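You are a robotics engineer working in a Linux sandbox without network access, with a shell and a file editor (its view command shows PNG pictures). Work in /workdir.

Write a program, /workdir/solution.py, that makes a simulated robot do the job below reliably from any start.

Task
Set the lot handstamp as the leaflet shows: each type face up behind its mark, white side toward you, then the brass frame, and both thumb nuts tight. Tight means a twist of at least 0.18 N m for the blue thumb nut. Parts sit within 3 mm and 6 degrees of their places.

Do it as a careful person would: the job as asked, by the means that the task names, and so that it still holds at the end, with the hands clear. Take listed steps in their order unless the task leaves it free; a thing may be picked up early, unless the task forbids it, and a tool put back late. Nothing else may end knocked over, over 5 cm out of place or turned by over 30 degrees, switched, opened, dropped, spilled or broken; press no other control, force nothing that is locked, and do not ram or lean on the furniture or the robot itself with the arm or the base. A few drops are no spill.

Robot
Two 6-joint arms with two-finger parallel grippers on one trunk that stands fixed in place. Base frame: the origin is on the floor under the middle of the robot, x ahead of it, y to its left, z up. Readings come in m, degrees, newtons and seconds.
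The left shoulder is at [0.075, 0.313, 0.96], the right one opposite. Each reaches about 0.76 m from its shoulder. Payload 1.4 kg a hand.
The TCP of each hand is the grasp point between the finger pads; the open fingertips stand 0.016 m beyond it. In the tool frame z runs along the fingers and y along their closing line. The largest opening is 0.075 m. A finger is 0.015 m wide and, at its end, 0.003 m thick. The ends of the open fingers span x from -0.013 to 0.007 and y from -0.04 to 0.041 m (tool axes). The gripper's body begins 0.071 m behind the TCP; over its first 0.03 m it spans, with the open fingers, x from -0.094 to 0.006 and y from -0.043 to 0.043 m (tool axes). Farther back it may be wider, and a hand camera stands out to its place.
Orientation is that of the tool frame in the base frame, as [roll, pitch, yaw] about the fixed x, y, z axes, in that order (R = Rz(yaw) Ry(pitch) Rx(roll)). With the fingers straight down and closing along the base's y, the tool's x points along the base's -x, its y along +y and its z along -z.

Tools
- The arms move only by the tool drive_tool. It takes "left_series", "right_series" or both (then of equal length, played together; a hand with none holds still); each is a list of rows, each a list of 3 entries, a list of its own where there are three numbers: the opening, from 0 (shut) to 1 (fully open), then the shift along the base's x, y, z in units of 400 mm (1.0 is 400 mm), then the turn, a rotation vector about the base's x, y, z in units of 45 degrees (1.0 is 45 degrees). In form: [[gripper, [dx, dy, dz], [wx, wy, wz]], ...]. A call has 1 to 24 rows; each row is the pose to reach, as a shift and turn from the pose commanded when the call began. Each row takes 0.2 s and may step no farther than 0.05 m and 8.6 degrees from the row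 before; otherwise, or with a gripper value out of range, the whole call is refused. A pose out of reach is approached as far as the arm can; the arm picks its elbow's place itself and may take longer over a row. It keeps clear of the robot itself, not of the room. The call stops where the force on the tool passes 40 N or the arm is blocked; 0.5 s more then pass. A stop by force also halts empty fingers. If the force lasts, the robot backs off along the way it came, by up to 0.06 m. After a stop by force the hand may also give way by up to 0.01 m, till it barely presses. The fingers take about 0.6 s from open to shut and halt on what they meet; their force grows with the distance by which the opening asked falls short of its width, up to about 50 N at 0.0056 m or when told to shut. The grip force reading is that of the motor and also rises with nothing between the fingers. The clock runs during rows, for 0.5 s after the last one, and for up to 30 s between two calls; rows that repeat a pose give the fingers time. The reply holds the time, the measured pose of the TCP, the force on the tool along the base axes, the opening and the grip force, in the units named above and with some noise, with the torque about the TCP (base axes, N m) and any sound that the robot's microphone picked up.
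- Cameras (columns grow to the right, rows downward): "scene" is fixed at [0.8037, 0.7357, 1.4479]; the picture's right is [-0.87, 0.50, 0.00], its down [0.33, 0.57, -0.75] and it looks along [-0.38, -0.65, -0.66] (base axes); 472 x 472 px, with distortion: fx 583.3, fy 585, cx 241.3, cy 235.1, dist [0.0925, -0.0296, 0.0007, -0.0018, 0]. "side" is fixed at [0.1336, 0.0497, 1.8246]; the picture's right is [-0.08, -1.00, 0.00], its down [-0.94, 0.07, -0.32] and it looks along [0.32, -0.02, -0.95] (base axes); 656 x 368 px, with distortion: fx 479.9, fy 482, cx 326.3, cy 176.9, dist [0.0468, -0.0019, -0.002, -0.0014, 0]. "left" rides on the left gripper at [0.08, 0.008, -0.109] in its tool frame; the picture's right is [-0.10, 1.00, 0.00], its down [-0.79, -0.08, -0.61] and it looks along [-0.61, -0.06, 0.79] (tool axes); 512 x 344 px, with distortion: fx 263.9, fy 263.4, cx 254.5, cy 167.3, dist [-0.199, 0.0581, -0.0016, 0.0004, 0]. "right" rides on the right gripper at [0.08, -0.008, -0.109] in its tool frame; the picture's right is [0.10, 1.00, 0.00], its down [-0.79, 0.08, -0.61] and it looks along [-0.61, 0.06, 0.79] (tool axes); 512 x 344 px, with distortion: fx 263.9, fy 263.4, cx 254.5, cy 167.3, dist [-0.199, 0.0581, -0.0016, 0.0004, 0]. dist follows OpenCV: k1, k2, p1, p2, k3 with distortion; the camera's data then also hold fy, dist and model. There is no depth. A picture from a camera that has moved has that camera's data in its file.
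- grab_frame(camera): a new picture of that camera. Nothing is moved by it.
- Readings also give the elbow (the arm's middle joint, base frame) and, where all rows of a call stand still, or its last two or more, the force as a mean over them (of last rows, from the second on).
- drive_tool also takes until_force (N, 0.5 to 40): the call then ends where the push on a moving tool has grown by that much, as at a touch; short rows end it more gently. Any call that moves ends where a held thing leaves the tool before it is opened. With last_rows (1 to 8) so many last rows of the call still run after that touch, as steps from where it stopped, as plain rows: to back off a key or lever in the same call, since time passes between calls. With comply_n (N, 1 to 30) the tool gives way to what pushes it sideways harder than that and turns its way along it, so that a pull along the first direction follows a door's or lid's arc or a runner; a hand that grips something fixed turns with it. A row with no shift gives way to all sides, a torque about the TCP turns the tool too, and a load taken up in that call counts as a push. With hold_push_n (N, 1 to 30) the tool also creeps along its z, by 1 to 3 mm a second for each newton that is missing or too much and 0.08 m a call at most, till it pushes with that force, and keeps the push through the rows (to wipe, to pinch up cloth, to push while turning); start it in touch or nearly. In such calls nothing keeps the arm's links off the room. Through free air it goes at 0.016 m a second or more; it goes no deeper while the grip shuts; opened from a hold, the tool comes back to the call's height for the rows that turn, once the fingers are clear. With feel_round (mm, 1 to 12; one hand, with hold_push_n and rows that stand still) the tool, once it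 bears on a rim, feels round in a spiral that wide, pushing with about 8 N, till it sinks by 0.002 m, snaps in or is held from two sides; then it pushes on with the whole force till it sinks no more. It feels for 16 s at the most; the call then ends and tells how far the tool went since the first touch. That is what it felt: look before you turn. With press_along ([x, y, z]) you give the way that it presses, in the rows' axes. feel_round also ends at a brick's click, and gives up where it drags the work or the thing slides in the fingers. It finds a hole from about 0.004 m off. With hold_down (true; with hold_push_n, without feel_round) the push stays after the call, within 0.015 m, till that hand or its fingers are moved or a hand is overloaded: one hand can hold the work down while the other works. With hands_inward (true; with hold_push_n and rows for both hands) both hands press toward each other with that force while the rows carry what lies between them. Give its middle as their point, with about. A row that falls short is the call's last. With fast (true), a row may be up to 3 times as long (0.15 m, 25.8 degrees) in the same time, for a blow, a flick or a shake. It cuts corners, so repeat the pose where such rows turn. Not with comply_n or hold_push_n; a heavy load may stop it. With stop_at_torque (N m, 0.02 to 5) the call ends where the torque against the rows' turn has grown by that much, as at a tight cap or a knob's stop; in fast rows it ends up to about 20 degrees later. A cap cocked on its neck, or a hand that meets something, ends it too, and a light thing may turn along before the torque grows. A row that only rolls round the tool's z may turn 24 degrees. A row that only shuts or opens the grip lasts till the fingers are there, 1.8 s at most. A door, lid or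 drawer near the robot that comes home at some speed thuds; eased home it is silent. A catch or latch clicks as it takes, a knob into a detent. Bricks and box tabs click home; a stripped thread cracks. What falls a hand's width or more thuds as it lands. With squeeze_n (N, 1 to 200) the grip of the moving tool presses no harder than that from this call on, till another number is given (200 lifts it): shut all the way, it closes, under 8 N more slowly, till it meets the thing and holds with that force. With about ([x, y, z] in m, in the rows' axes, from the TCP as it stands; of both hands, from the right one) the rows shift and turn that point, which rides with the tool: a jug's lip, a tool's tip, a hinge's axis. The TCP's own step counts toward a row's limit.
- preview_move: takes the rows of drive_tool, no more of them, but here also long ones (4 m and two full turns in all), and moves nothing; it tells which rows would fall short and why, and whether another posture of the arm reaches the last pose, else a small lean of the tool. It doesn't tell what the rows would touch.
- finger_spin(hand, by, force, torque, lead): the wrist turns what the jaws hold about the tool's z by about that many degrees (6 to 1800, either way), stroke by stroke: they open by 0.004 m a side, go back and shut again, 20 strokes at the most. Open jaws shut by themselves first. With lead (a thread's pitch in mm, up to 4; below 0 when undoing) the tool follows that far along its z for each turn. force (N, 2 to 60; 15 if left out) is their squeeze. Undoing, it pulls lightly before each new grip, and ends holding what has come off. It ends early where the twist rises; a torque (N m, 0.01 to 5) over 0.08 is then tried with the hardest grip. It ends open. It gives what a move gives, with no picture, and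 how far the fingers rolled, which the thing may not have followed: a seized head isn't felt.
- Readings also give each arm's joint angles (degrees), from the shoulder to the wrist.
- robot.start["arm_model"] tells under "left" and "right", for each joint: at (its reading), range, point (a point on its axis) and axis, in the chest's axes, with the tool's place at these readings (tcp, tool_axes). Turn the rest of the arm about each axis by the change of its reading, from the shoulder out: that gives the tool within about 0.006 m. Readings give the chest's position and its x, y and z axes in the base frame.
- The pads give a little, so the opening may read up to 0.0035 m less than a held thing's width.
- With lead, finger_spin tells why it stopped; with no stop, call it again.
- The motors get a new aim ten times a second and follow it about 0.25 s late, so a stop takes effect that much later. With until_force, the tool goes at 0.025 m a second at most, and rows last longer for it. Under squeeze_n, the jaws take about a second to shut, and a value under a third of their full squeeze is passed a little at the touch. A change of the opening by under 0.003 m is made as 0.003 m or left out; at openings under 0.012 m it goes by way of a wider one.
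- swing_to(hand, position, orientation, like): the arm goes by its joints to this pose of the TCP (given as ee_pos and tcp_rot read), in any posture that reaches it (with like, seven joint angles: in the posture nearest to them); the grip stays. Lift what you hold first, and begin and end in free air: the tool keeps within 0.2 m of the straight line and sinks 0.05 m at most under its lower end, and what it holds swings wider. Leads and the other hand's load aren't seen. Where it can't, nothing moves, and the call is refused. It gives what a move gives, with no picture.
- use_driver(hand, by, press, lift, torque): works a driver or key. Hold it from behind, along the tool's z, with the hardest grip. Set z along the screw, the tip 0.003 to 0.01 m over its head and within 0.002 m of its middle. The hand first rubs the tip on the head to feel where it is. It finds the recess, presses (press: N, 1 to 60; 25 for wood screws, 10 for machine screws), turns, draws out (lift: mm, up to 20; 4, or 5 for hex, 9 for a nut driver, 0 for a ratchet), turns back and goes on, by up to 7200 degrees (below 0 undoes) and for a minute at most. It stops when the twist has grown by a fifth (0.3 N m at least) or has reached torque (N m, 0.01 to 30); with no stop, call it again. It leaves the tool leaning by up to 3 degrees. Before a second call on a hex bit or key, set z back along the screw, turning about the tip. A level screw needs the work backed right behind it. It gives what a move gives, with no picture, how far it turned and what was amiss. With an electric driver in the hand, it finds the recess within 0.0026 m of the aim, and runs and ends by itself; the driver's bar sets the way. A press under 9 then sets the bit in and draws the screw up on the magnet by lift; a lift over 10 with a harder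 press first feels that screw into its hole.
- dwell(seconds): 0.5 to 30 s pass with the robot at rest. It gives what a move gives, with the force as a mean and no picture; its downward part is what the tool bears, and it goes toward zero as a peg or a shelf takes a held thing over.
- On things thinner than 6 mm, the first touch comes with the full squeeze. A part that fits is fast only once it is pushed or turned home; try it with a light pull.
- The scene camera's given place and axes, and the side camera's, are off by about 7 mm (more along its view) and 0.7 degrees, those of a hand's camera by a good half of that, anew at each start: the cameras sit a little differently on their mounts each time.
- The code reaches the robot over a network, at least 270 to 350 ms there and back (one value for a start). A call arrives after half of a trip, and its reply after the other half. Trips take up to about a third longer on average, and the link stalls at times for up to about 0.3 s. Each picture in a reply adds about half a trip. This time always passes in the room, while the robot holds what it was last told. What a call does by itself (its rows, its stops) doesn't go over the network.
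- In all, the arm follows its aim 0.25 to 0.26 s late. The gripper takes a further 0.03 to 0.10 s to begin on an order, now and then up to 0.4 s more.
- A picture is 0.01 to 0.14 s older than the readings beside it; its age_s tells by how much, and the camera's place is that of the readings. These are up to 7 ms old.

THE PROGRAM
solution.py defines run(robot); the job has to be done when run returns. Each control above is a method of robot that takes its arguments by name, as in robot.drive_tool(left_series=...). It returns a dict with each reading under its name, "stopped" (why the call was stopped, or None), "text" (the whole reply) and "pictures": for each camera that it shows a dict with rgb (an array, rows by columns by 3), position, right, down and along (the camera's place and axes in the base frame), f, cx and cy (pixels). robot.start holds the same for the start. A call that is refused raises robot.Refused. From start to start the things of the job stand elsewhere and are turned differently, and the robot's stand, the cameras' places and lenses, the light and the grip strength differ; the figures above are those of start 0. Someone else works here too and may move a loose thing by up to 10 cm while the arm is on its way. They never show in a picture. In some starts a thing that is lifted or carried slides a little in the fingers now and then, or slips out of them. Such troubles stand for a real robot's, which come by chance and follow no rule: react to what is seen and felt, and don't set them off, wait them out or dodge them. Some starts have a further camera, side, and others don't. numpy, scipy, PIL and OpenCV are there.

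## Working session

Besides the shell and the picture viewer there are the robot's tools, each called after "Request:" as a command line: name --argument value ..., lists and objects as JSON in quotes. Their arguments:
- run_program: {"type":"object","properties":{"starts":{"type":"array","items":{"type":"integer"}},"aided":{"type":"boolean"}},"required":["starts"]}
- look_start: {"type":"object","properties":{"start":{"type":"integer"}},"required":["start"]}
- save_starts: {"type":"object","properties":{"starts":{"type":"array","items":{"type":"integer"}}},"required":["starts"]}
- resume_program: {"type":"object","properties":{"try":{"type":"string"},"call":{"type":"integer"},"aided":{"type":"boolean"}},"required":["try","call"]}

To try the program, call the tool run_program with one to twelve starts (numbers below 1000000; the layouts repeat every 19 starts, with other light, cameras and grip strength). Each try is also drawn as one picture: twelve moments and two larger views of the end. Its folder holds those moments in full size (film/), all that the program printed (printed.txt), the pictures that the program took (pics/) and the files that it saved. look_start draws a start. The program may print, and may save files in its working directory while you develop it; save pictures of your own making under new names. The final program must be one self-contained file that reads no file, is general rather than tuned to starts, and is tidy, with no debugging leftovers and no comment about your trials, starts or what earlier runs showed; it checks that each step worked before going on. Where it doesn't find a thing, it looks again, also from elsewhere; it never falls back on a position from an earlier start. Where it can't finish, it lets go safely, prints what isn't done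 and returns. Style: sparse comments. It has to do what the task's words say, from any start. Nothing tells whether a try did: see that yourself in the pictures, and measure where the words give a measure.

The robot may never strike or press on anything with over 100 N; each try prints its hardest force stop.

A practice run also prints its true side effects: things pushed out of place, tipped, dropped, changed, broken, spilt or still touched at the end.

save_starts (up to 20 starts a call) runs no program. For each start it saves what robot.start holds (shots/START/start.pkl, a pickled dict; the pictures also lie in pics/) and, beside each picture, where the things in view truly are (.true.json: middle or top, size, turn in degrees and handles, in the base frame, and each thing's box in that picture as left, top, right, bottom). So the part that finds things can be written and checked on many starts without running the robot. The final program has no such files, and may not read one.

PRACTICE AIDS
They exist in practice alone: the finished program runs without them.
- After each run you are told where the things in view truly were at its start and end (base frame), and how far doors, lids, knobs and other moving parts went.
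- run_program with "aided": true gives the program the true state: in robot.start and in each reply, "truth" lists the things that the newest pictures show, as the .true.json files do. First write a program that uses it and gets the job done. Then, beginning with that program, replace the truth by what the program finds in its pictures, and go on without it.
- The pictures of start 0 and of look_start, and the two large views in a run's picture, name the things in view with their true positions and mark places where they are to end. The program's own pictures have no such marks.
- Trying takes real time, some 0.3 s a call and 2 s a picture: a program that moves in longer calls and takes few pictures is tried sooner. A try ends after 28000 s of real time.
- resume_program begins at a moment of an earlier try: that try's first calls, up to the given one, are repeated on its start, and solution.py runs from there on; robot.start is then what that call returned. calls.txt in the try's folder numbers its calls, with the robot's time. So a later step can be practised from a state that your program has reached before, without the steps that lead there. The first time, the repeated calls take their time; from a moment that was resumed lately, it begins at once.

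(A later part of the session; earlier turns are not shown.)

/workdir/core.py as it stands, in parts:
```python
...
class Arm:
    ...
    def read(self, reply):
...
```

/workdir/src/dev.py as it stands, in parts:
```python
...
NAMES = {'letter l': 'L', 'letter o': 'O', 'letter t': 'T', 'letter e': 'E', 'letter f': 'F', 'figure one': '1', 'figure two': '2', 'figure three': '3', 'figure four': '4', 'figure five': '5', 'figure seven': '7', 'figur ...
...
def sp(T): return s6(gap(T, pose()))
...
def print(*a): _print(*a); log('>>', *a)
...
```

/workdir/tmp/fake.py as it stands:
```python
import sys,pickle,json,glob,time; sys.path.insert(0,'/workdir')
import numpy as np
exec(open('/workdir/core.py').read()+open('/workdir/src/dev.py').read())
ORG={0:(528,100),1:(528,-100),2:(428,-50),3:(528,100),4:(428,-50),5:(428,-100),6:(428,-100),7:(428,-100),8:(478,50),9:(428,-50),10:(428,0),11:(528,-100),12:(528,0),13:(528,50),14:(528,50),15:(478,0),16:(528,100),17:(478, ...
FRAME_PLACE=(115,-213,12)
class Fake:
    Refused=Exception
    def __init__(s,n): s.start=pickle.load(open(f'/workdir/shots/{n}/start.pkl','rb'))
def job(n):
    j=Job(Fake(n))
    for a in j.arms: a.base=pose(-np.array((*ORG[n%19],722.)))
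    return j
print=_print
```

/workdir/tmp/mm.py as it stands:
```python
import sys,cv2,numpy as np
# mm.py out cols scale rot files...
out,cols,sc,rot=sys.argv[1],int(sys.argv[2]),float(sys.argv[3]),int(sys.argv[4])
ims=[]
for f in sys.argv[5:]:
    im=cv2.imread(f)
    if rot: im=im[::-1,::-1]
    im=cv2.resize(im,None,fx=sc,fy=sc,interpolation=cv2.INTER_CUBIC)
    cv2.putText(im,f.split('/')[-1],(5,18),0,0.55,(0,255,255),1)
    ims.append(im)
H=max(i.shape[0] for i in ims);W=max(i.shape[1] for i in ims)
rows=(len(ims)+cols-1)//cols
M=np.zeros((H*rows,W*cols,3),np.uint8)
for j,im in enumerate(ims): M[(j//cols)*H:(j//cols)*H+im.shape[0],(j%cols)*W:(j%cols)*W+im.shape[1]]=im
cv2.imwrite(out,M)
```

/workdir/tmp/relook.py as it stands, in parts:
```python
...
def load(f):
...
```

View /workdir/tmp/v.png

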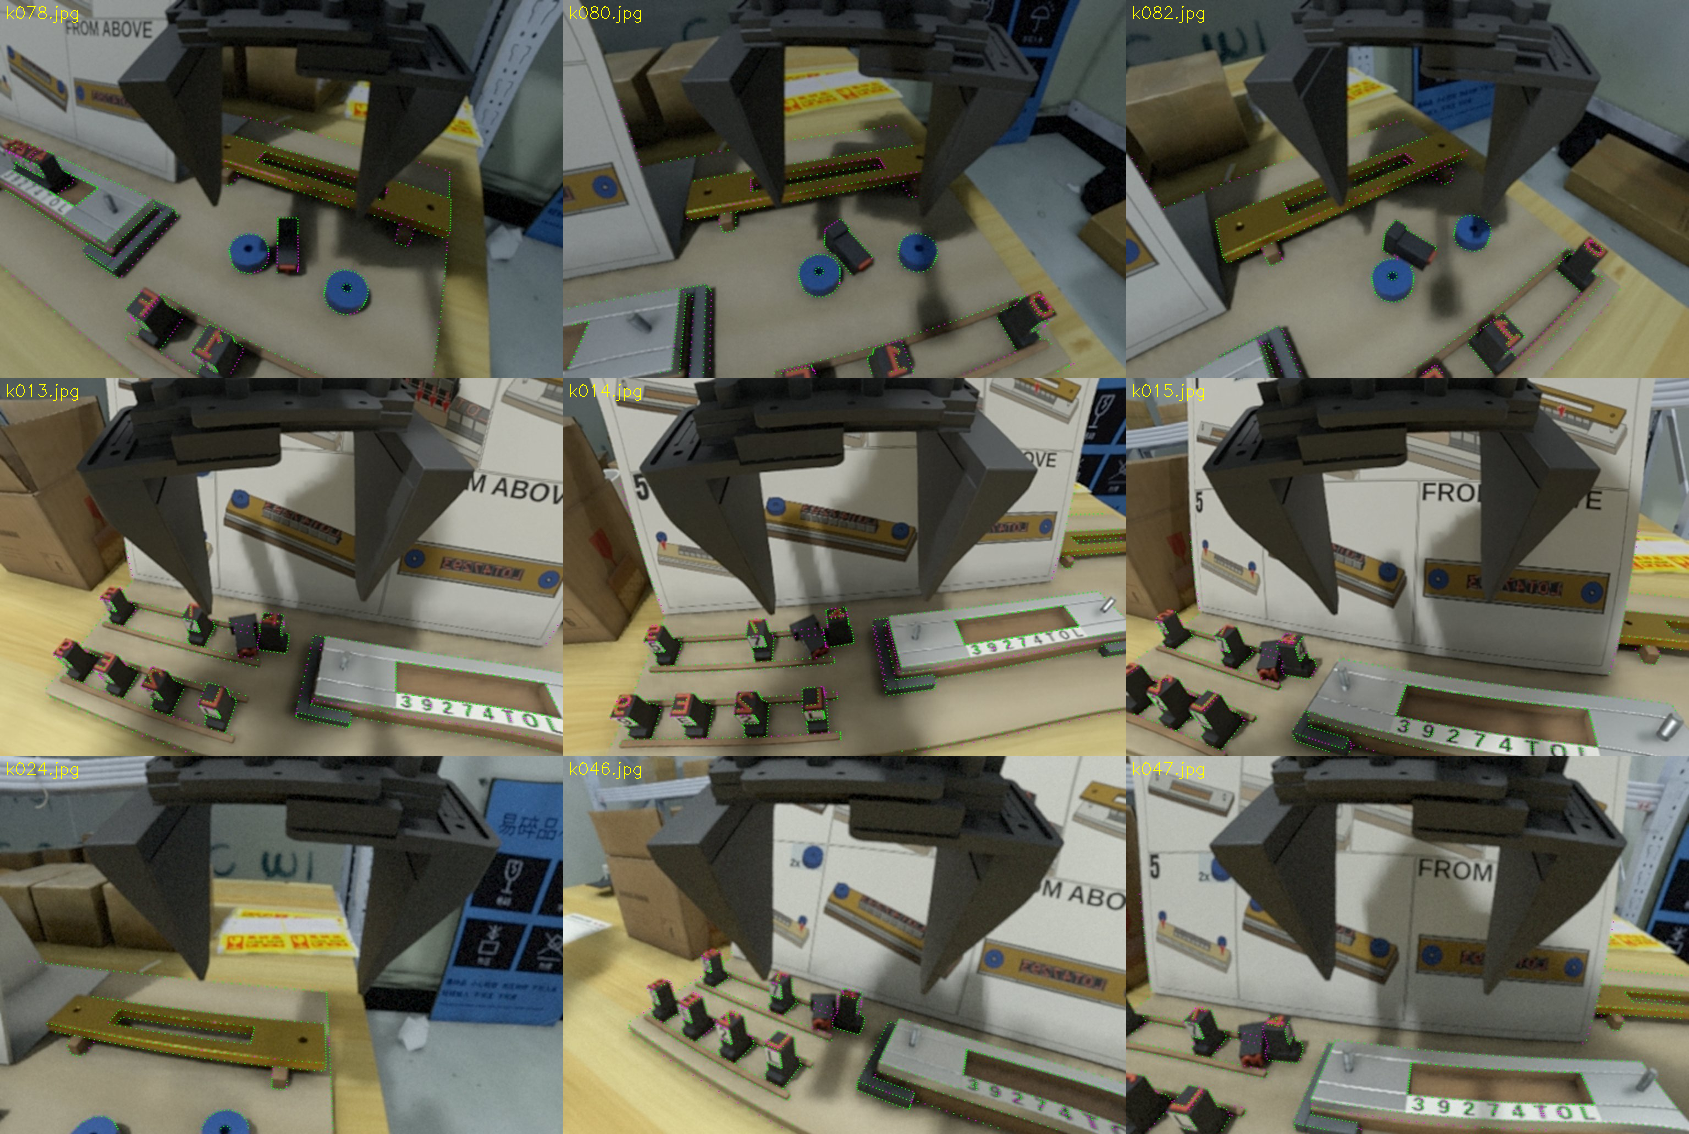

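```bash
cd /workdir && awk '/pick.*brass frame/{f=1} f' runs/056_start202/trace.txt | sed 's/\[[^]]*|[^]]*\] \(block\|frame\|[0-9A-Z]:\)/ \1/; s/ [0-9LOT]:[0-9]*\/[0-9]*//g' | grep -v "^     send" | cut -c1-175 | sed -n '1,60p'
```

```text
  pick right brass frame[114.9 -213.1 11.6 | -0.0 -0.0 -0.0] y-90 t18 c6.0
    k316 r t1747 0.68  frame:55/216  
    k317 r t1749 0.72  frame:62/286  
    k318 r t1754 0.65  frame:71/263  
    k319 r t1756 0.86  frame:42/233 held [114.7 -212.9 51.5 | -0.2 0.0 0.1]  TRUE[-1.7 -0.1 -0.5] y-0 t0/0
  put right [-125.0 -80.0 -12.0 | 0.0 0.0 10.0]
    k320 r t1764 0.83  block:79/180 frame:55/274 held [-123.1 -81.6 25.0 | -4.2 18.9 9.1]  TRUE[-1.1  2.2  5.2] y1 t18/19
    k321 r t1774 0.73  block:82/186 frame:74/199  
  pick right brass frame[-128.0 -82.0 -12.0 | -0.1 0.3 -169.1] y-90 t20 c0.8
    k322 r t1782 0.86  block:88/348 frame:83/127  
    k323 r t1784 0.83  block:94/314 frame:64/200  
    k324 r t1787 0.77  block:85/264 frame:61/182  
    k325 r t1790 0.86  block:91/371 frame:51/197 held [-127.5 -81.4 29.0 | -0.2 -0.3 -169.1]  TRUE[-0.5  1.4  1. ] y0 t0/0
    k326 r t1798 0.78  block:42/7 frame:41/181 held [1.1 1.0 75.8 | 0.0 -0.5 -0.1]  TRUE[ 0.9 -0.   0.2] y0 t1/0
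    k327 r t1805 0.58  frame:50/161 held [-0.5 -1.4 52.4 | -1.6 0.1 0.1]  TRUE[0.5 0.3 1.6] y-0 t1/2
    k328 r t1812 0.64  frame:63/181 held [-0.4 -1.0 54.5 | -0.4 0.6 -0.0]  TRUE[0.4 1.  1.5] y0 t1/1
     tremble  [1.0 -0.8 51.0 | 0.1 -0.0 -0.2] F[0.6, 0.5, -4.1] M[0.01, 0.03, -0.03] o39.7 f53
     tremble push [-0.8 -0.7 47.0 | -0.2 0.6 -0.3] F[-1.3, -0.3, -2.6] M[0.09, -0.04, 0.01] o39.7 f53
     tremble push [-1.2 -2.8 42.2 | -1.1 0.5 -0.2] F[0.0, 1.2, -2.6] M[0.04, 0.02, 0.01] o39.7 f53
     tremble push [0.0 -1.8 34.9 | -0.8 -0.1 -0.3] F[0.9, 1.3, -3.9] M[-0.02, 0.03, 0.02] o39.7 f53
     tremble  [1.2 0.3 28.3 | -0.0 -0.1 -0.1] F[-2.3, -0.6, -3.3] M[-0.04, 0.04, -0.04] o39.7 f53
    k329 r t1840 0.68  block:63/21 frame:50/99 held [1.0 4.0 33.6 | 2.8 -0.5 0.2]  TRUE[ 0.  -2.8 -3.6] y-0 t1/3
     tremble  [-0.3 -0.6 53.9 | 0.2 0.5 -0.2] F[2.5, -0.4, -3.8] M[-0.01, 0.02, -0.02] o39.7 f53
    k330 r t1851 0.68  block:85/20 frame:44/159 held [0.7 1.3 58.8 | -0.9 -0.1 -0.2]  TRUE[ 0.3 -3.4 -2.8] y0 t2/1
    k331 r t1858 0.73  block:49/32 frame:38/129 held [0.3 0.2 56.3 | 0.0 -0.1 -0.2]  TRUE[ 0.7 -3.2 -3.3] y0 t1/0
     tremble  [2.6 2.5 54.2 | 0.5 -0.6 0.1] F[-2.7, 0.1, -4.1] M[0.0, 0.01, 0.02] o39.7 f53
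     tremble push [1.7 2.4 53.4 | 0.4 -0.2 -0.2] F[-1.0, -0.8, -2.2] M[0.11, 0.03, 0.0] o39.7 f53
     tremble push [1.6 0.8 53.3 | 0.4 -0.3 -0.3] F[1.2, 0.0, -1.9] M[0.08, 0.04, 0.02] o39.7 f53
     tremble push [0.6 1.4 52.8 | 0.6 -0.3 -0.2] F[-2.0, -0.5, 0.4] M[-0.12, 0.06, 0.0] o39.7 f53
     tremble push [-0.9 1.6 49.9 | 1.2 0.2 0.1] F[-1.1, -0.1, -0.2] M[0.18, -0.03, -0.02] o39.7 f53
     tremble push [-1.3 1.2 51.1 | 0.7 0.1 0.0] F[0.3, 1.1, -2.5] M[0.11, 0.0, 0.01] o39.7 f53
     tremble  [-0.1 0.8 58.6 | 0.0 0.2 -0.0] F[-0.3, 0.1, -4.2] M[-0.04, 0.03, 0.02] o39.7 f52
    k332 r t1901 0.69  block:39/20 frame:61/139 held [0.5 0.6 56.3 | -1.8 0.3 -0.3]  TRUE[ 0.5 -2.7 -1.3] y0 t1/2
    k333 r t1908 0.65  block:75/4 frame:57/145 held [-0.3 -0.1 58.1 | -0.0 0.2 0.0]  TRUE[ 0.3 -2.9 -4.1] y-0 t1/0
     tremble  [3.6 2.0 56.2 | 0.6 -0.9 -0.1] F[-0.6, -1.1, -2.3] M[-0.1, 0.05, 0.04] o39.7 f53
     tremble push [2.8 1.1 54.5 | 0.2 -0.5 -0.2] F[1.5, 1.3, 0.3] M[-0.25, 0.09, 0.0] o39.7 f53
     tremble push [2.2 0.8 53.5 | 0.2 -0.6 -0.3] F[-1.5, -0.3, -1.5] M[-0.08, -0.01, 0.02] o39.7 f53
     tremble push [0.6 0.3 53.2 | 0.2 -0.7 -0.3] F[-1.2, -0.1, 0.3] M[-0.1, 0.01, 0.01] o39.7 f53
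     tremble push [-1.3 2.1 50.1 | 1.1 0.1 -0.2] F[-1.0, -0.6, -2.0] M[0.17, -0.07, -0.08] o39.7 f53
     tremble push [-1.6 1.0 50.0 | 0.9 0.1 0.2] F[-1.2, -0.4, -0.3] M[0.18, -0.04, -0.08] o39.7 f54
     tremble  [-1.9 -0.3 55.1 | 0.1 0.7 0.1] F[-1.1, -0.5, -5.1] M[-0.01, -0.02, -0.01] o39.7 f53
    k334 r t1948 0.70  block:94/19 frame:33/164 held [0.9 0.4 57.7 | 1.5 0.0 -0.2]  TRUE[ 0.1 -3.3 -4.7] y0 t0/2
    k335 r t1955 0.79  block:82/23 frame:36/153 held [0.7 0.3 55.8 | -0.0 -0.1 -0.2]  TRUE[ 0.3 -3.3 -3.8] y0 t2/0
     tremble  [2.7 2.2 55.7 | 0.6 -0.8 0.2] F[-0.1, 0.4, -2.7] M[-0.06, 0.01, -0.01] o39.7 f54
     tremble push [1.9 2.0 54.1 | 1.0 -0.2 -0.2] F[-0.7, -0.4, 1.4] M[0.02, 0.04, 0.0] o39.7 f53
     tremble push [1.6 2.2 54.0 | 1.2 -0.3 -0.2] F[-1.1, 0.1, -0.3] M[0.02, 0.03, 0.01] o39.7 f53
     tremble push [-0.6 1.9 52.7 | 1.1 -0.0 -0.1] F[-1.2, -0.2, -0.8] M[0.19, 0.01, 0.0] o39.7 f53
     tremble push [-0.6 1.4 52.9 | 1.1 0.0 -0.1] F[0.8, -0.5, -1.6] M[0.12, 0.01, 0.0] o39.7 f53
     tremble push [-0.5 1.6 52.3 | 1.4 0.1 0.1] F[-1.1, -0.2, -1.5] M[0.16, -0.03, -0.01] o39.7 f52
     tremble  [-0.5 -0.3 57.8 | 0.2 0.5 -0.2] F[-1.6, -0.2, -3.9] M[-0.03, -0.05, 0.0] o39.7 f53
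    k336 r t1998 0.74  block:94/20 frame:50/151 held [1.3 0.4 56.5 | -2.9 -0.9 0.5]  TRUE[ 0.8 -3.6 -3.5] y-1 t2/3
    k337 r t2005 0.71  frame:57/137 held [-0.1 -1.1 56.2 | 0.4 0.9 -0.4]  TRUE[ 1.  -2.9 -3.2] y0 t2/1
     tremble  [2.4 2.5 55.2 | 0.8 -0.5 -0.2] F[0.9, 0.2, -2.0] M[-0.13, 0.03, -0.01] o39.7 f53
     tremble push [1.7 1.5 54.1 | 0.3 -0.3 -0.3] F[0.8, -0.4, 0.4] M[-0.12, 0.08, -0.03] o39.7 f53
     tremble push [1.8 0.6 54.2 | 0.5 -0.4 -0.3] F[-1.1, -1.4, 1.0] M[-0.17, 0.07, -0.01] o39.7 f53
     tremble push [0.4 0.4 53.7 | 0.1 -0.5 -0.4] F[-2.2, -1.4, -1.4] M[-0.11, 0.02, 0.0] o39.7 f53
     tremble push [1.3 -0.2 54.1 | 0.1 -0.5 -0.4] F[-0.5, 0.0, 0.2] M[-0.17, 0.04, 0.0] o39.7 f54
     tremble push [0.1 0.5 54.4 | 0.2 -0.7 -0.2] F[1.0, 0.3, -1.4] M[-0.14, 0.08, -0.01] o39.7 f53
     tremble  [0.1 0.8 58.8 | 0.0 0.1 -0.2] F[-2.3, -1.3, -4.5] M[-0.02, -0.05, 0.02] o39.7 f53
    k338 r t2048 0.74  block:69/13 frame:31/121 held [0.2 0.7 57.1 | 1.9 -0.2 -0.1]  TRUE[ 0.8 -2.6 -4.1] y0 t1/2
```

```bash
cd /workdir && grep "k32[6-9] \|k33[0-3] " runs/056_start202/trace.txt | cut -c1-260; python tmp/mm.py tmp/v.png 2 0.75 0 runs/056_start202/k32[789].jpg runs/056_start202/k331.jpg; awk '/k338 /{f=1} f' runs/056_start202/trace.txt | grep ">>\|pick\|put \|held\|^done" | sed 's/\[[^]]*|[^]]*\] \(block\|frame\|[0-9A-Z]:\)/ \1/; s/ [0-9LOT]:[0-9]*\/[0-9]*//g' | cut -c1-150 | head -50
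```

```text
    k326 r t1798 0.78 [-0.4 0.8 0.7 | -0.0 0.1 -0.2] block:42/7 T:100/10 frame:41/181 4:56/19 9:89/40 2:76/23 7:85/10 O:85/18 held [1.1 1.0 75.8 | 0.0 -0.5 -0.1]  TRUE[ 0.9 -0.   0.2] y0 t1/0
    k327 r t1805 0.58 [-0.8 0.5 -0.8 | -0.1 0.1 0.1] T:14/10 frame:50/161 4:93/22 3:18/41 9:87/49 2:50/33 7:41/15 O:66/22 L:100/5 held [-0.5 -1.4 52.4 | -1.6 0.1 0.1]  TRUE[0.5 0.3 1.6] y-0 t1/2
    k328 r t1812 0.64 [0.7 -0.9 -0.0 | -0.1 -0.0 -0.2] T:14/10 frame:63/181 4:85/17 3:17/38 9:71/56 2:61/36 7:44/17 O:74/21 L:100/4 held [-0.4 -1.0 54.5 | -0.4 0.6 -0.0]  TRUE[0.4 1.  1.5] y0 t1/1
    k329 r t1840 0.68 [-0.2 3.1 3.9 | 0.0 -0.3 0.2] block:63/21 T:90/17 frame:50/99 4:62/20 3:47/45 9:91/47 2:96/33 7:64/16 O:81/40 L:100/14 held [1.0 4.0 33.6 | 2.8 -0.5 0.2]  TRUE[ 0.  -2.8 -3.6] y-0 t1/3
    k330 r t1851 0.68 [0.1 2.1 1.6 | 0.1 -0.2 0.1] block:85/20 T:82/10 frame:44/159 4:48/18 3:39/38 9:76/56 2:51/32 7:87/12 O:91/16 L:79/15 held [0.7 1.3 58.8 | -0.9 -0.1 -0.2]  TRUE[ 0.3 -3.4 -2.8] y0 t2/1
    k331 r t1858 0.73 [-0.5 1.4 1.3 | -0.1 -0.0 -0.0] block:49/32 T:100/10 frame:38/129 4:48/18 3:39/37 9:68/50 2:53/32 7:90/14 O:93/20 L:40/13 held [0.3 0.2 56.3 | 0.0 -0.1 -0.2]  TRUE[ 0.7 -3.2 -3.3] y0 t1/0
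    k332 r t1901 0.69 [0.2 0.9 0.3 | -0.0 -0.0 -0.1] block:39/20 T:82/10 frame:61/139 4:47/19 3:49/43 9:77/54 2:51/31 7:100/12 O:92/17 L:67/17 held [0.5 0.6 56.3 | -1.8 0.3 -0.3]  TRUE[ 0.5 -2.7 -1.3] y0 t1/2
    k333 r t1908 0.65 [-0.0 0.5 2.1 | 0.0 -0.0 -0.1] block:75/4 T:48/10 frame:57/145 4:68/21 3:26/34 9:64/45 2:49/30 7:68/13 O:74/19 L:100/10 held [-0.3 -0.1 58.1 | -0.0 0.2 0.0]  TRUE[ 0.3 -2.9 -4.1] y-0 t1/0
    k338 r t2048 0.74  block:69/13 frame:31/121 held [0.2 0.7 57.1 | 1.9 -0.2 -0.1]  TRUE[ 0.8 -2.6 -4.1] y0 t1/2
    k339 r t2052 0.73  frame:45/129 held [-0.4 -0.4 57.1 | -1.8 0.4 -0.0]  TRUE[ 1.4 -2.7 -4.1] y0 t1/2
>> Trouble: the brass frame would not go on
    k340 r t2093 0.86  block:100/3 frame:33/197 held [-2.5 -0.1 90.4 | 1.3 0.4 0.3]  TRUE[ 0.5 -3.8 -4.4] y-0 t1/1
  put right [-125.0 0.0 -12.0 | 0.0 0.0 10.0]
    k341 r t2097 0.65  block:79/226 frame:47/198 held [-126.5 -4.7 16.9 | -2.0 1.2 9.2]  TRUE[ 0.4 -0.5  1.1] y1 t2/2
  pick right brass frame[-127.5 -0.7 -12.0 | 0.0 0.0 10.1] y-90 t30 c1.9
    k346 r t2118 0.70  block:79/236 frame:64/184 held [-127.0 -1.1 30.7 | -1.3 0.9 10.0]  TRUE[-0.1 -1.   0.3] y0 t1/2
    k347 r t2122 0.71  block:68/17 frame:55/164 held [0.9 1.0 77.0 | 2.7 -1.1 0.5]  TRUE[ 1.1 -0.8 -4. ] y-0 t1/3
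    k348 r t2129 0.76  block:100/17 frame:61/165 held [1.8 0.2 54.1 | -3.4 -0.7 -0.3]  TRUE[ 0.3 -2.4 -3.1] y0 t2/3
    k349 r t2136 0.63  block:42/19 frame:49/152 held [0.2 -0.9 55.1 | 0.9 0.6 -0.0]  TRUE[ 0.7 -2.  -3.1] y0 t2/1
    k350 r t2179 0.69  block:58/17 frame:50/136 held [0.3 -0.2 56.6 | -1.4 -0.0 -0.6]  TRUE[ 0.7 -1.9 -3.6] y1 t1/1
    k351 r t2186 0.67  block:31/16 frame:42/134 held [0.4 0.2 57.5 | 0.1 -0.1 -0.1]  TRUE[ 0.6 -2.1 -3.5] y0 t2/0
    k352 r t2229 0.70  block:6/16 frame:53/134 held [0.2 -1.4 55.4 | 1.2 0.3 0.5]  TRUE[ 0.8 -1.5 -3.4] y1 t2/1
    k353 r t2235 0.64  block:41/17 frame:53/165 held [0.1 -0.7 54.7 | -1.5 -0.1 0.1]  TRUE[-0.1 -1.4 -2.7] y-0 t0/2
    k354 r t2278 0.64  block:19/5 frame:50/143 held [-0.1 -0.9 57.4 | 0.8 0.3 0.2]  TRUE[ 0.1 -1.1 -3.4] y-0 t1/1
    k355 r t2282 0.65  block:44/20 frame:54/135 held [0.2 0.7 55.4 | -1.2 0.2 -0.5]  TRUE[-0.2 -2.8 -2.4] y1 t1/1
    k356 r t2325 0.68  block:29/17 frame:47/149 held [0.7 0.1 58.8 | 1.2 -0.9 0.8]  TRUE[ 0.4 -1.  -3.8] y-1 t2/1
    k357 r t2331 0.68  block:44/9 frame:49/159 held [-0.4 -0.1 57.2 | -0.4 0.4 -0.2]  TRUE[ 0.3 -0.9 -4.2] y-1 t1/1
    k358 r t2399 0.79  block:49/23 frame:53/140 held [1.0 0.1 53.5 | -2.9 0.5 -0.5]  TRUE[-0.  -2.3 -2.5] y0 t1/3
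    k359 r t2406 0.56  block:0/0 frame:62/171 held [-1.0 -0.5 54.6 | -0.8 -0.5 0.5]  TRUE[-1.  -2.5 -1.6] y-0 t2/1
>> Trouble: the brass frame would not go on
    k360 r t2447 0.75  block:100/6 frame:68/181 held [-1.2 -0.7 94.4 | 0.3 0.9 -0.1]  TRUE[ 0.1 -3.3 -3.4] y0 t3/1
  put right [-125.0 0.0 -12.0 | 0.0 0.0 10.0]
    k361 r t2450 0.64  block:79/245 frame:62/181 held [-130.9 -5.7 17.1 | 1.7 1.8 9.4]  TRUE[-0.2 -1.2 -0.1] y1 t2/2
  pick right brass frame[-125.3 -0.6 -12.0 | 0.0 -0.0 10.0] y-90 t20 c0.8
    k366 r t2472 0.68  block:80/241 frame:58/192 held [-124.0 0.7 30.1 | -1.1 0.1 10.0]  TRUE[ 0.  -0.8  0.9] y0 t0/1
    k367 r t2476 0.79  block:100/2 frame:56/156 held [0.4 2.5 76.0 | -0.5 -0.7 0.1]  TRUE[ 0.6 -2.5 -3. ] y-0 t1/1
    k368 r t2483 0.61  block:0/0 frame:56/127 held [-0.2 -0.4 55.1 | -0.5 0.0 -0.0]  TRUE[ 0.2 -2.7 -3.1] y0 t1/0
    k369 r t2490 0.72  block:95/21 frame:57/155 held [1.8 0.7 56.2 | 0.5 -1.0 0.7]  TRUE[-0.8 -2.7 -3.2] y-1 t2/1
    k370 r t2530 0.68  block:16/3 frame:56/143 held [0.1 -0.6 56.3 | -1.1 0.8 -0.4]  TRUE[-0.1 -2.5 -3.3] y0 t2/1
    k371 r t2537 0.73  block:24/12 frame:64/119 held [0.1 -0.3 55.2 | -0.7 0.1 -0.4]  TRUE[-0.1 -2.8 -2.2] y0 t2/1
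    k372 r t2580 0.67  block:100/2 frame:47/118 held [0.0 -0.2 55.6 | -0.6 0.2 0.2]  TRUE[-0.  -2.9 -3.6] y-0 t1/1
    k373 r t2584 0.61  block:24/4 frame:58/171 held [-0.2 1.6 54.2 | 2.0 0.1 0.4]  TRUE[-0.9 -3.4 -1.2] y-0 t1/2
    k374 r t2629 0.76  block:100/46 frame:65/81 held [-0.6 1.5 28.7 | -1.0 0.4 -0.1]  TRUE[ 0.5 -2.6 -1.7] y0 t1/1
done set_frame clock 2634 cpu 23
done spread_line clock 2673 cpu 5
done inspect clock 2677 cpu 2
  pick right thumb nut[24.7 -195.0 -0.2 | 0.0 -0.0 15.3] y60 t40 c3.3
    k383 r t2694 0.79  block:51/27 nut:88/34 nut:85/26 held [26.4 -195.6 44.3 | -0.5 -0.2 15.3]  TRUE[0.6 0.5 0.2] y-14 t0/1
>> Trouble: dropped
  pick right thumb nut[24.8 -265.0 -0.3 | 0.2 -0.2 -14.9] y30 t40 c3.3
    k387 r t2721 0.85  block:55/34 nut:100/29 held [23.3 -266.5 43.0 | -0.4 0.9 -15.1]  TRUE[0.6 0.5 0.5] y14 t1/1
    k388 r t2729 0.84  block:67/66 nut:89/29 held [-1.7 93.6 64.1 | -0.2 -0.2 0.3]  TRUE[0.7 0.4 0.4] y14 t0/0
    k389 r t2736 0.82  block:59/90 nut:100/29 held [-1.3 90.9 45.6 | -0.5 1.0 0.0]  TRUE[1.2 0.  0.9] y14 t0/1
    k390 r t2743 0.84  block:54/78 nut:100/29 held [1.1 93.5 50.4 | 0.2 0.2 -0.2]  TRUE[0.9 0.5 0.1] y14 t1/0
    k391 r t2753 0.82  block:59/93 nut:100/25 held [-1.6 92.7 39.4 | -0.7 1.0 0.2]  TRUE[0.5 0.2 0.1] y10 t0/1
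   STOP stopped in row 13 (left hand): the held thing left the tool; the commanded pose is now the measured one
done fit_nut clock 3110 cpu 9
  pick right thumb nut[-115.2 -194.2 -12.0 | 0.0 0.0 163.9] y-90 t10 c0.2
```

View /workdir/tmp/v.png

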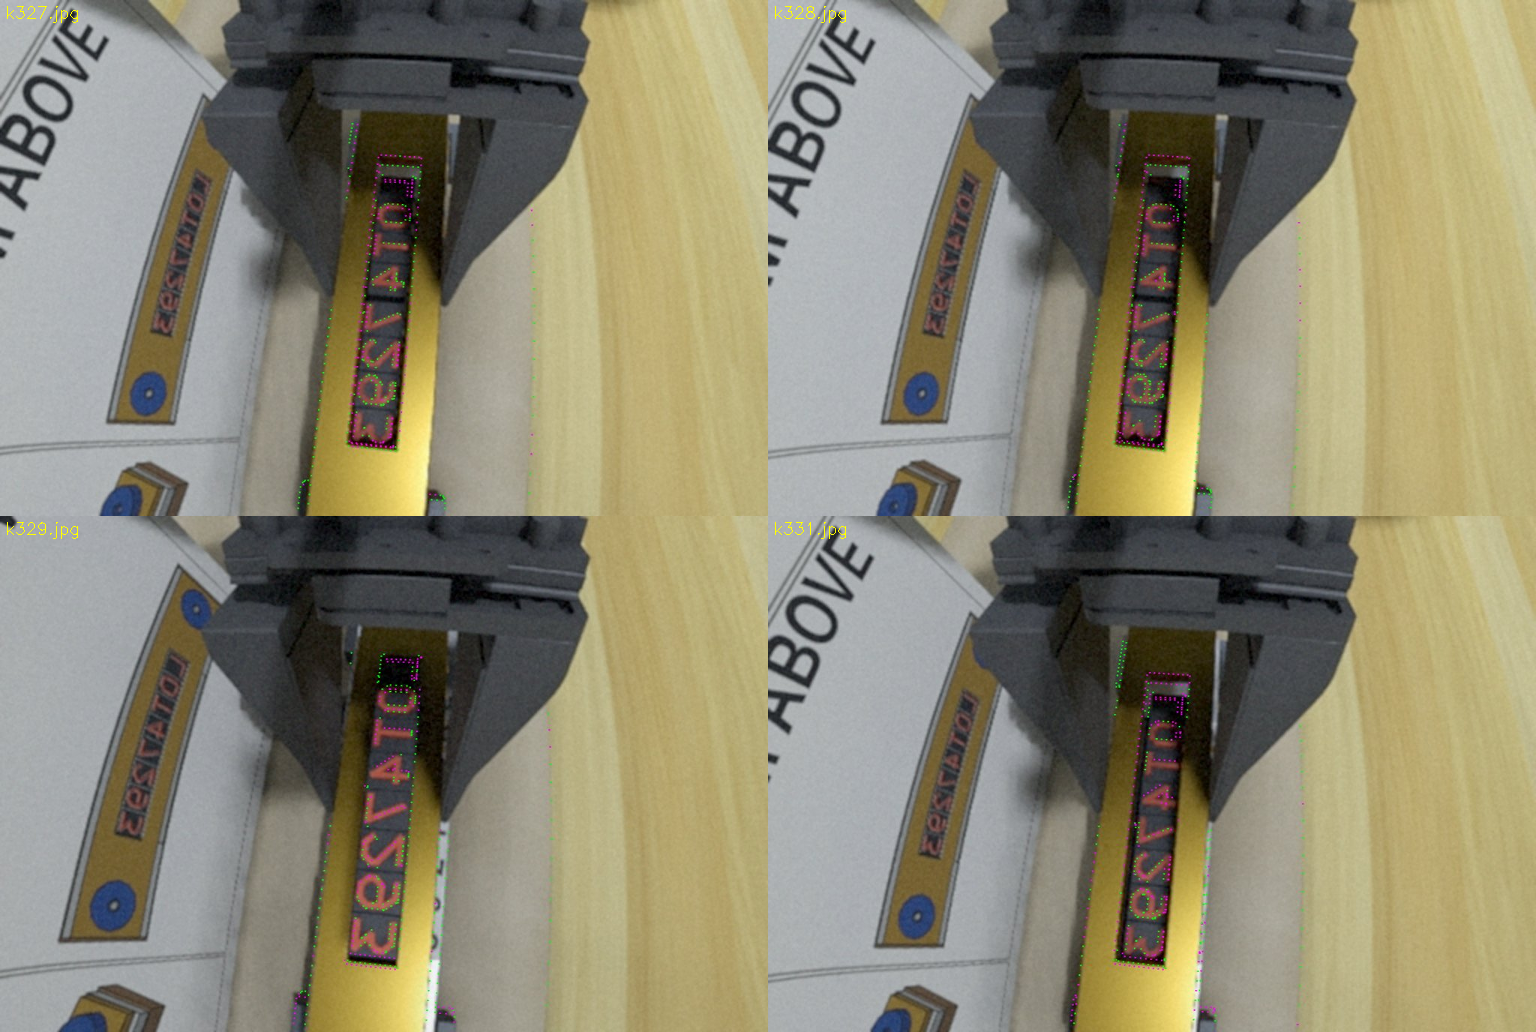

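```bash
cd /workdir && cat > tmp/q5.py <<'E'
import sys; src=open('/workdir/tmp/relook.py').read().rsplit('if __name__',1)[0]; exec(src)
run=sys.argv[1]; org=np.array((*ORG[int(run.split('start')[1])%19],722.))
for k in sys.argv[2:]:
    p=pickle.load(open(f'{run}/k{k}.pkl','rb')); th=p['truth']; th=th['things'] if isinstance(th,dict) else th
    tr={NAMES.get(t['name'][:-5]):t['centre'][1]*1000-org[1] for t in th}
    print(k,'block',sp(p['after'][1]),' '.join('%s %.1f/%s(%.2f)'%(b[0][-1],T[1,3],'%.0f'%tr[b[0][-1]] if b[0][-1] in tr else '-',np.sqrt(b[2][1,1])) for b,T in sorted(zip(p['bodies'],p['after']),key=lambda x:-x[1][1,3]) if b[4]))
E
python tmp/q5.py runs/056_start202 312 313 314 315 320 321 322 325 326 327 328 329 330 331 339 347 367;  awk '/k30[5-9] /{f=1} /pick.*brass/{exit} f' runs/056_start202/trace.txt | cut -c1-120 | tail -42
```

```text
312 block [0.1 -0.0 -0.1 | -0.0 0.1 -0.0] 3 49.5/50(0.06) 9 35.8/37(0.08) 2 22.0/23(0.06) 7 8.5/9(0.12) 4 -5.9/-5(0.14) T -19.6/-19(0.10) O -33.1/-32(0.21) L -47.1/-46(0.53)
313 block [0.1 -0.0 -0.1 | -0.0 0.1 -0.0] 3 49.5/50(0.06) 9 35.8/37(0.08) 2 22.0/23(0.06) 7 8.5/9(0.12) 4 -5.5/-5(0.13) T -19.2/-19(0.10) O -33.1/-32(0.19) L -47.0/-46(0.41)
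314 block [0.1 -0.0 -0.1 | -0.0 0.1 -0.0] 3 49.5/50(0.06) 9 35.8/37(0.08) 2 22.0/23(0.06) 7 8.4/9(0.12) 4 -5.5/-7(0.13) T -19.2/-21(0.10) O -33.1/-35(0.19) L -47.0/-49(0.35)
315 block [0.1 -0.0 -0.1 | -0.0 0.1 -0.0] 3 49.5/50(0.06) 9 35.8/37(0.08) 2 22.0/23(0.06) 7 8.4/9(0.12) 4 -8.3/-7(0.13) T -22.0/-21(0.10) O -35.9/-35(0.19) L -49.6/-49(0.35)
320 block [0.1 -0.0 -0.1 | -0.0 0.1 -0.0] 3 49.5/50(0.06) 9 35.8/37(0.08) 2 22.0/23(0.06) 7 8.4/9(0.12) 4 -8.2/-7(0.13) T -22.0/-21(0.09) O -35.9/-35(0.18) L -49.6/-49(0.28)
321 block [0.1 -0.0 -0.1 | -0.0 0.1 -0.0] 3 49.5/50(0.06) 9 35.8/37(0.08) 2 22.0/23(0.06) 7 8.4/9(0.12) 4 -8.2/-7(0.13) T -22.0/-21(0.09) O -35.9/-35(0.17) L -49.6/-49(0.24)
322 block [0.1 -0.0 -0.1 | -0.0 0.1 -0.0] 3 49.5/50(0.06) 9 35.8/37(0.08) 2 22.0/23(0.06) 7 8.3/9(0.12) 4 -8.2/-7(0.13) T -22.0/-21(0.09) O -35.9/-35(0.16) L -49.5/-49(0.21)
325 block [0.1 -0.0 -0.1 | -0.0 0.1 -0.0] 3 49.5/50(0.06) 9 35.8/37(0.08) 2 22.0/23(0.06) 7 8.3/9(0.11) 4 -8.1/-7(0.12) T -22.0/-21(0.09) O -35.9/-35(0.15) L -49.5/-49(0.17)
326 block [0.1 -0.0 -0.1 | -0.0 0.1 -0.0] 3 49.5/50(0.06) 9 35.8/37(0.08) 2 22.0/23(0.06) 7 8.3/9(0.11) 4 -8.1/-7(0.12) T -22.0/-21(0.09) O -35.9/-35(0.15) L -49.5/-49(0.16)
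327 block [0.1 -0.0 -0.1 | -0.0 0.1 -0.0] 3 49.5/50(0.06) 9 35.8/37(0.08) 2 22.0/23(0.06) 7 8.3/9(0.11) 4 -8.1/-7(0.12) T -22.0/-21(0.09) O -35.9/-35(0.15) L -49.5/-49(0.16)
328 block [0.1 -0.0 -0.1 | -0.0 0.1 -0.0] 3 49.5/50(0.06) 9 35.8/37(0.08) 2 22.0/23(0.06) 7 8.3/9(0.11) 4 -8.1/-7(0.12) T -22.0/-21(0.09) O -35.9/-35(0.15) L -49.5/-49(0.16)
329 block [0.1 -0.0 -0.1 | -0.0 0.1 -0.0] 3 49.5/48(0.06) 9 35.8/34(0.08) 2 22.0/20(0.06) 7 8.3/6(0.11) 4 -8.1/-8(0.12) T -22.0/-21(0.09) O -35.9/-35(0.15) L -49.5/-49(0.16)
330 block [0.1 -0.0 -0.1 | -0.0 0.1 -0.0] 3 49.5/47(0.06) 9 35.8/33(0.08) 2 22.0/19(0.06) 7 8.3/6(0.11) 4 -8.1/-8(0.12) T -22.0/-22(0.09) O -35.9/-36(0.15) L -49.5/-50(0.16)
331 block [0.1 -0.0 -0.1 | -0.0 0.1 -0.0] 3 49.5/47(0.06) 9 35.8/33(0.08) 2 22.1/19(0.06) 7 8.3/6(0.11) 4 -8.1/-8(0.12) T -22.0/-22(0.09) O -35.9/-36(0.15) L -49.5/-50(0.16)
339 block [0.1 -0.0 -0.1 | -0.0 0.1 -0.0] 3 49.5/48(0.06) 9 35.8/34(0.08) 2 22.1/20(0.06) 7 8.4/6(0.11) 4 -8.1/-7(0.12) T -22.0/-21(0.09) O -35.9/-35(0.15) L -49.5/-50(0.16)
347 block [0.1 -0.0 -0.1 | -0.0 0.1 -0.0] 3 49.5/47(0.06) 9 35.8/33(0.08) 2 22.1/19(0.06) 7 8.4/5(0.11) 4 -8.3/-8(0.09) T -22.1/-22(0.08) O -36.1/-36(0.13) L -49.6/-50(0.14)
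367 block [0.1 -0.0 -0.1 | -0.0 0.1 -0.0] 3 49.5/47(0.06) 9 35.8/33(0.08) 2 22.1/19(0.06) 7 8.3/6(0.11) 4 -8.2/-8(0.08) T -22.1/-22(0.08) O -36.2/-36(0.12) L -49.7/-50(0.13)
    k310 r t1703 0.82 [0.9 -1.4 0.5 | 0.2 -0.0 -0.1] block:84/145 T:100/26 4:100/36 2:82/16 7:93/17 O:83/43 L:51/26 held
    k311 r t1707 0.88 [0.0 -0.6 -0.5 | -0.1 0.0 -0.1] block:95/142 T:100/20 4:83/20 O:100/36 L:51/34  
  offset type L[0.0 -47.2 15.9 | -0.0 0.1 -0.0] -> 2.5
done add_type clock 1707 cpu 15
checkpoint c796 call 796
  view_from [ 0.2  1.2 46.7] 50
    k312 r t1712 0.86 [-1.1 1.0 0.1 | -0.3 -0.4 -0.3] block:85/281  
  offset type 3[0.1 49.5 15.9 | -0.0 0.1 -0.0] -> -0.2
  offset type 9[0.1 35.8 15.9 | -0.0 0.1 -0.0] -> 0.4
  offset type 2[0.1 22.0 15.9 | -0.0 0.1 -0.0] -> 0.8
  offset type 7[0.1 8.5 15.9 | -0.0 0.1 -0.0] -> 1.4
  offset type 4[0.1 -5.5 15.9 | -0.0 0.1 -0.0] -> 1.6
  offset type T[0.1 -19.2 15.9 | -0.0 0.1 -0.0] -> 2.2
  offset type O[0.1 -33.1 15.9 | -0.0 0.1 -0.0] -> 2.5
  offset type L[0.1 -47.1 15.9 | -0.0 0.1 -0.0] -> 2.7
    k313 r t1719 0.86 [-0.3 1.5 0.7 | 0.1 0.1 -0.0] block:94/131 T:100/10 4:76/18 9:100/35 2:95/32 7:100/24 O:100/23 L:5
     send 8 [0.1 -23.2 51.3 | 20.9 20.1 -87.8] F[2.0, 2.3, -0.6] M[0.01, -0.01, -0.03] o15.8 f11
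  view_from [ 0.1  1.4 46.6] 50
    k314 r t1733 0.73 [0.2 -0.7 -0.3 | -0.3 -0.1 -0.1] block:79/282  
  offset type 3[0.1 49.5 15.9 | -0.0 0.1 -0.0] -> -0.2
  offset type 9[0.1 35.8 15.9 | -0.0 0.1 -0.0] -> 0.4
  offset type 2[0.1 22.0 15.9 | -0.0 0.1 -0.0] -> 0.8
  offset type 7[0.1 8.4 15.9 | -0.0 0.1 -0.0] -> 1.3
  offset type 4[0.1 -8.3 15.9 | -0.0 0.1 -0.0] -> -1.2
  offset type T[0.1 -22.0 15.9 | -0.0 0.1 -0.0] -> -0.6
  offset type O[0.1 -35.9 15.9 | -0.0 0.1 -0.0] -> -0.4
  offset type L[0.1 -49.4 15.9 | -0.0 0.1 -0.0] -> 0.3
done spread_line clock 1733 cpu 5
checkpoint c807 call 807
  check_line
  view_from [ 0.1  0.  46.6] 50
    k315 r t1737 0.86 [-0.0 0.2 -0.0 | -0.0 -0.0 0.1] block:78/271  
  offset type 3[0.1 49.5 15.9 | -0.0 0.1 -0.0] -> -0.2
  offset type 9[0.1 35.8 15.9 | -0.0 0.1 -0.0] -> 0.4
  offset type 2[0.1 22.0 15.9 | -0.0 0.1 -0.0] -> 0.8
  offset type 7[0.1 8.4 15.9 | -0.0 0.1 -0.0] -> 1.3
  offset type 4[0.1 -8.3 15.9 | -0.0 0.1 -0.0] -> -1.1
  offset type T[0.1 -22.0 15.9 | -0.0 0.1 -0.0] -> -0.7
  offset type O[0.1 -35.9 15.9 | -0.0 0.1 -0.0] -> -0.4
  offset type L[0.1 -49.6 15.9 | -0.0 0.1 -0.0] -> 0.1
done check_line clock 1737 cpu 2
checkpoint c809 call 809
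```

```bash
cd /workdir && awk '/k374 /{f=1} /pick.*nut/{if(f)exit} f' runs/056_start202/trace.txt | awk '/offset/{o=o" "$NF; next} {if(o) print "  offsets",o; o=""; print}' | cut -c1-130; python tmp/q5.py runs/056_start202 375 376 377 378 379 380 381 | cut -c45-; for r in runs/049_* runs/050_* runs/056_start200; do echo -n "$(basename $r): "; awk '/pick.*brass frame/{f=1} /done set_frame/{exit} f&&/tremble push/{n++} END{printf "%d pushes; ", n}' $r/trace.txt; awk '/done set_frame/{f=1} /done spread_line/{if(f)exit} f&&/offset/{o=o" "$NF} f&&/send/{o=o" |"} END{print o}' $r/trace.txt; done
```

```text
    k374 r t2629 0.76 [-1.0 0.4 -1.0 | -0.3 0.2 0.1] block:100/46 T:64/40 frame:65/81 4:56/32 3:76/50 9:81/52 2:84/42 7:57/27 O:62
    k375 r t2634 0.73 [0.6 0.6 -1.5 | 0.2 -0.1 0.1] block:48/98 T:43/17 frame:97/97 4:77/27 9:64/48 2:39/32 7:59/18 O:70/26 L:38/2
done set_frame clock 2634 cpu 23
checkpoint c1090 call 1090
  view_from [-0.1 -0.1 46.7] 50
    k376 r t2639 0.69 [0.5 -1.8 -4.0 | 0.6 0.7 -0.1] block:62/132 frame:68/158  
  offsets  -2.6 -2.5 -2.1 -1.9 -1.5 -1.2 -0.6 -0.3
    k377 l t2653 0.77 [0.3 2.6 1.3 | -0.1 0.3 0.3] block:100/49 T:87/21 frame:68/137 4:94/40 3:46/33 9:72/38 2:64/47 7:72/38  
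     send 8 [0.4 22.7 52.8 | -20.6 19.9 88.0] F[2.0, -1.2, -1.1] M[0.03, 0.02, 0.0] o16.0 f8
  view_from [-0.3 -1.2 46.6] 50
    k378 r t2673 0.71 [0.3 -1.5 -0.8 | 0.2 -0.0 0.1] block:61/129 frame:72/159  
  offsets  -1.1 -0.8 -0.3 -0.2 -1.3 -0.7 -0.4 0.0
done spread_line clock 2673 cpu 5
checkpoint c1103 call 1103
  view_from [-0.5 -0.9 46.6] 50
    k379 r t2677 0.75 [0.1 -0.0 -0.5 | 0.1 -0.1 0.0] block:58/129 frame:75/178  
  offsets  -1.0 -0.8 -0.4 -0.1 -1.1 -0.8 -0.4 -0.1
done inspect clock 2677 cpu 2
checkpoint c1105 call 1105
49.2/47(1.50) 9 34.9/33(1.50) 2 22.1/19(1.50) 7 7.8/5(1.50) 4 -7.6/-9(1.50) T -22.1/-23(1.50) O -35.8/-36(1.50) L -49.7/-50(1.50)
47.5/47(1.09) 9 33.4/33(1.09) 2 20.0/19(1.50) 7 6.0/5(1.10) e -0.4/-(0.70) 4 -8.2/-9(1.10) T -22.1/-23(1.50) O -36.1/-36(1.09) L -49.6/-50(1.50)
47.5/47(0.80) 9 33.5/33(0.79) 2 19.6/19(1.08) 7 5.9/5(0.80) e -0.2/-(0.55) 4 -8.4/-9(0.80) T -22.4/-23(1.07) O -36.3/-36(0.79) L -49.1/-50(1.08)
 48.3/48(0.63) 9 34.3/34(0.62) 2 20.6/21(0.81) 7 6.6/7(0.62) e 0.2/-(0.49) 4 -8.4/-9(0.62) T -22.4/-22(0.81) O -36.3/-36(0.62) L -50.0/-50(0.80)
48.4/48(0.48) 9 34.4/34(0.47) 2 20.7/21(0.59) 7 6.7/7(0.47) e 0.2/-(0.40) 4 -8.5/-9(0.47) T -22.4/-22(0.59) O -36.2/-36(0.47) L -50.0/-50(0.61)
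48.4/48(0.38) 9 34.4/34(0.37) 2 20.7/21(0.45) 7 6.7/7(0.36) e 0.5/-(0.34) 4 -8.5/-9(0.37) T -22.4/-22(0.45) O -36.2/-36(0.36) L -50.0/-50(0.47)
48.4/48(0.38) 9 34.4/34(0.37) 2 20.7/21(0.45) 7 6.7/7(0.36) e 0.5/-(0.32) 4 -8.5/-9(0.37) T -22.4/-22(0.45) O -36.2/-36(0.36) L -50.0/-50(0.47)
049_start152: 1 pushes;  0.4 -0.3 -0.7 -1.0 -1.3 -1.8 -2.2 -1.9 | 0.4 -0.2 -0.6 -1.3 -1.3 -1.0 -1.4 -1.7
049_start153: 4 pushes;  -0.3 -0.3 0.3 0.7 0.9 1.3 1.6 -0.1
049_start155: 5 pushes;  None None 1.9 1.5 1.4 0.7 0.4 -0.0 2.9 2.4 | 2.4 2.1 1.7 1.0 1.2 0.9 0.5 0.2 | 2.0 None 1.3 0.6 1.2 0.8 0.4 0.0 1.4
049_start163: 2 pushes;  -0.7 0.0 0.3 0.5 1.0 1.3 1.7 0.0
049_start164: 7 pushes;  -2.3 -2.0 -1.6 -1.4 -1.3 -0.7 -0.4 0.2 | -1.2 -0.8 -0.4 -0.1 -1.4 -0.7 -0.4 0.1
049_start165: 6 pushes;  1.7 None 0.9 0.6 0.4 -0.1 -0.4 -0.4 1.3
049_start166: 2 pushes;  2.4 None 1.7 1.3 1.0 0.6 0.2 0.0 2.1 | 1.8 1.5 1.1 0.9 0.9 0.7 0.2 -0.1
049_start168: 3 pushes;  1.8 None 1.0 0.4 0.6 -0.1 -0.4 -0.8 None None 1.8 None 1.1 0.5 0.4 0.1 -0.3 -0.6 1.4
050_start173: 0 pushes;  | | | | | | | | |
050_start175: 2 pushes;  -0.1 0.4 0.7 0.5 -0.9 -0.5 -0.2 0.1
050_start176: 2 pushes;  -0.0 0.1 0.6 1.2 -1.1 -0.8 -0.6 -0.3
050_start177: 5 pushes;  -0.4 -0.3 0.2 0.8 0.7 1.1 1.4 1.6
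050_start178: 2 pushes;  0.2 -0.2 -0.6 -0.9 1.4 0.6 0.3 0.1
050_start179: 3 pushes;  -0.4 -0.1 0.3 1.0 -0.4 -0.3 0.0 0.3
050_start180: 4 pushes;  -1.8 -1.6 -1.2 -0.7 -1.6 -0.9 -0.5 -0.5 | -0.6 -0.0 0.4 0.4 -1.6 -0.9 -0.6 -0.3
050_start181: 0 pushes; 
050_start186: 2 pushes;  -0.1 0.3 0.5 0.9 0.7 1.2 1.5 2.1 | -0.1 0.3 0.6 1.1 -0.5 -0.0 0.3 0.8
050_start188: 4 pushes;  -1.1 -0.8 -0.4 -0.1 0.2 0.5 0.8 1.3
056_start200: 2 pushes;  -0.2 0.2 0.5 1.3 -0.9 -0.6 -0.3 0.2
```

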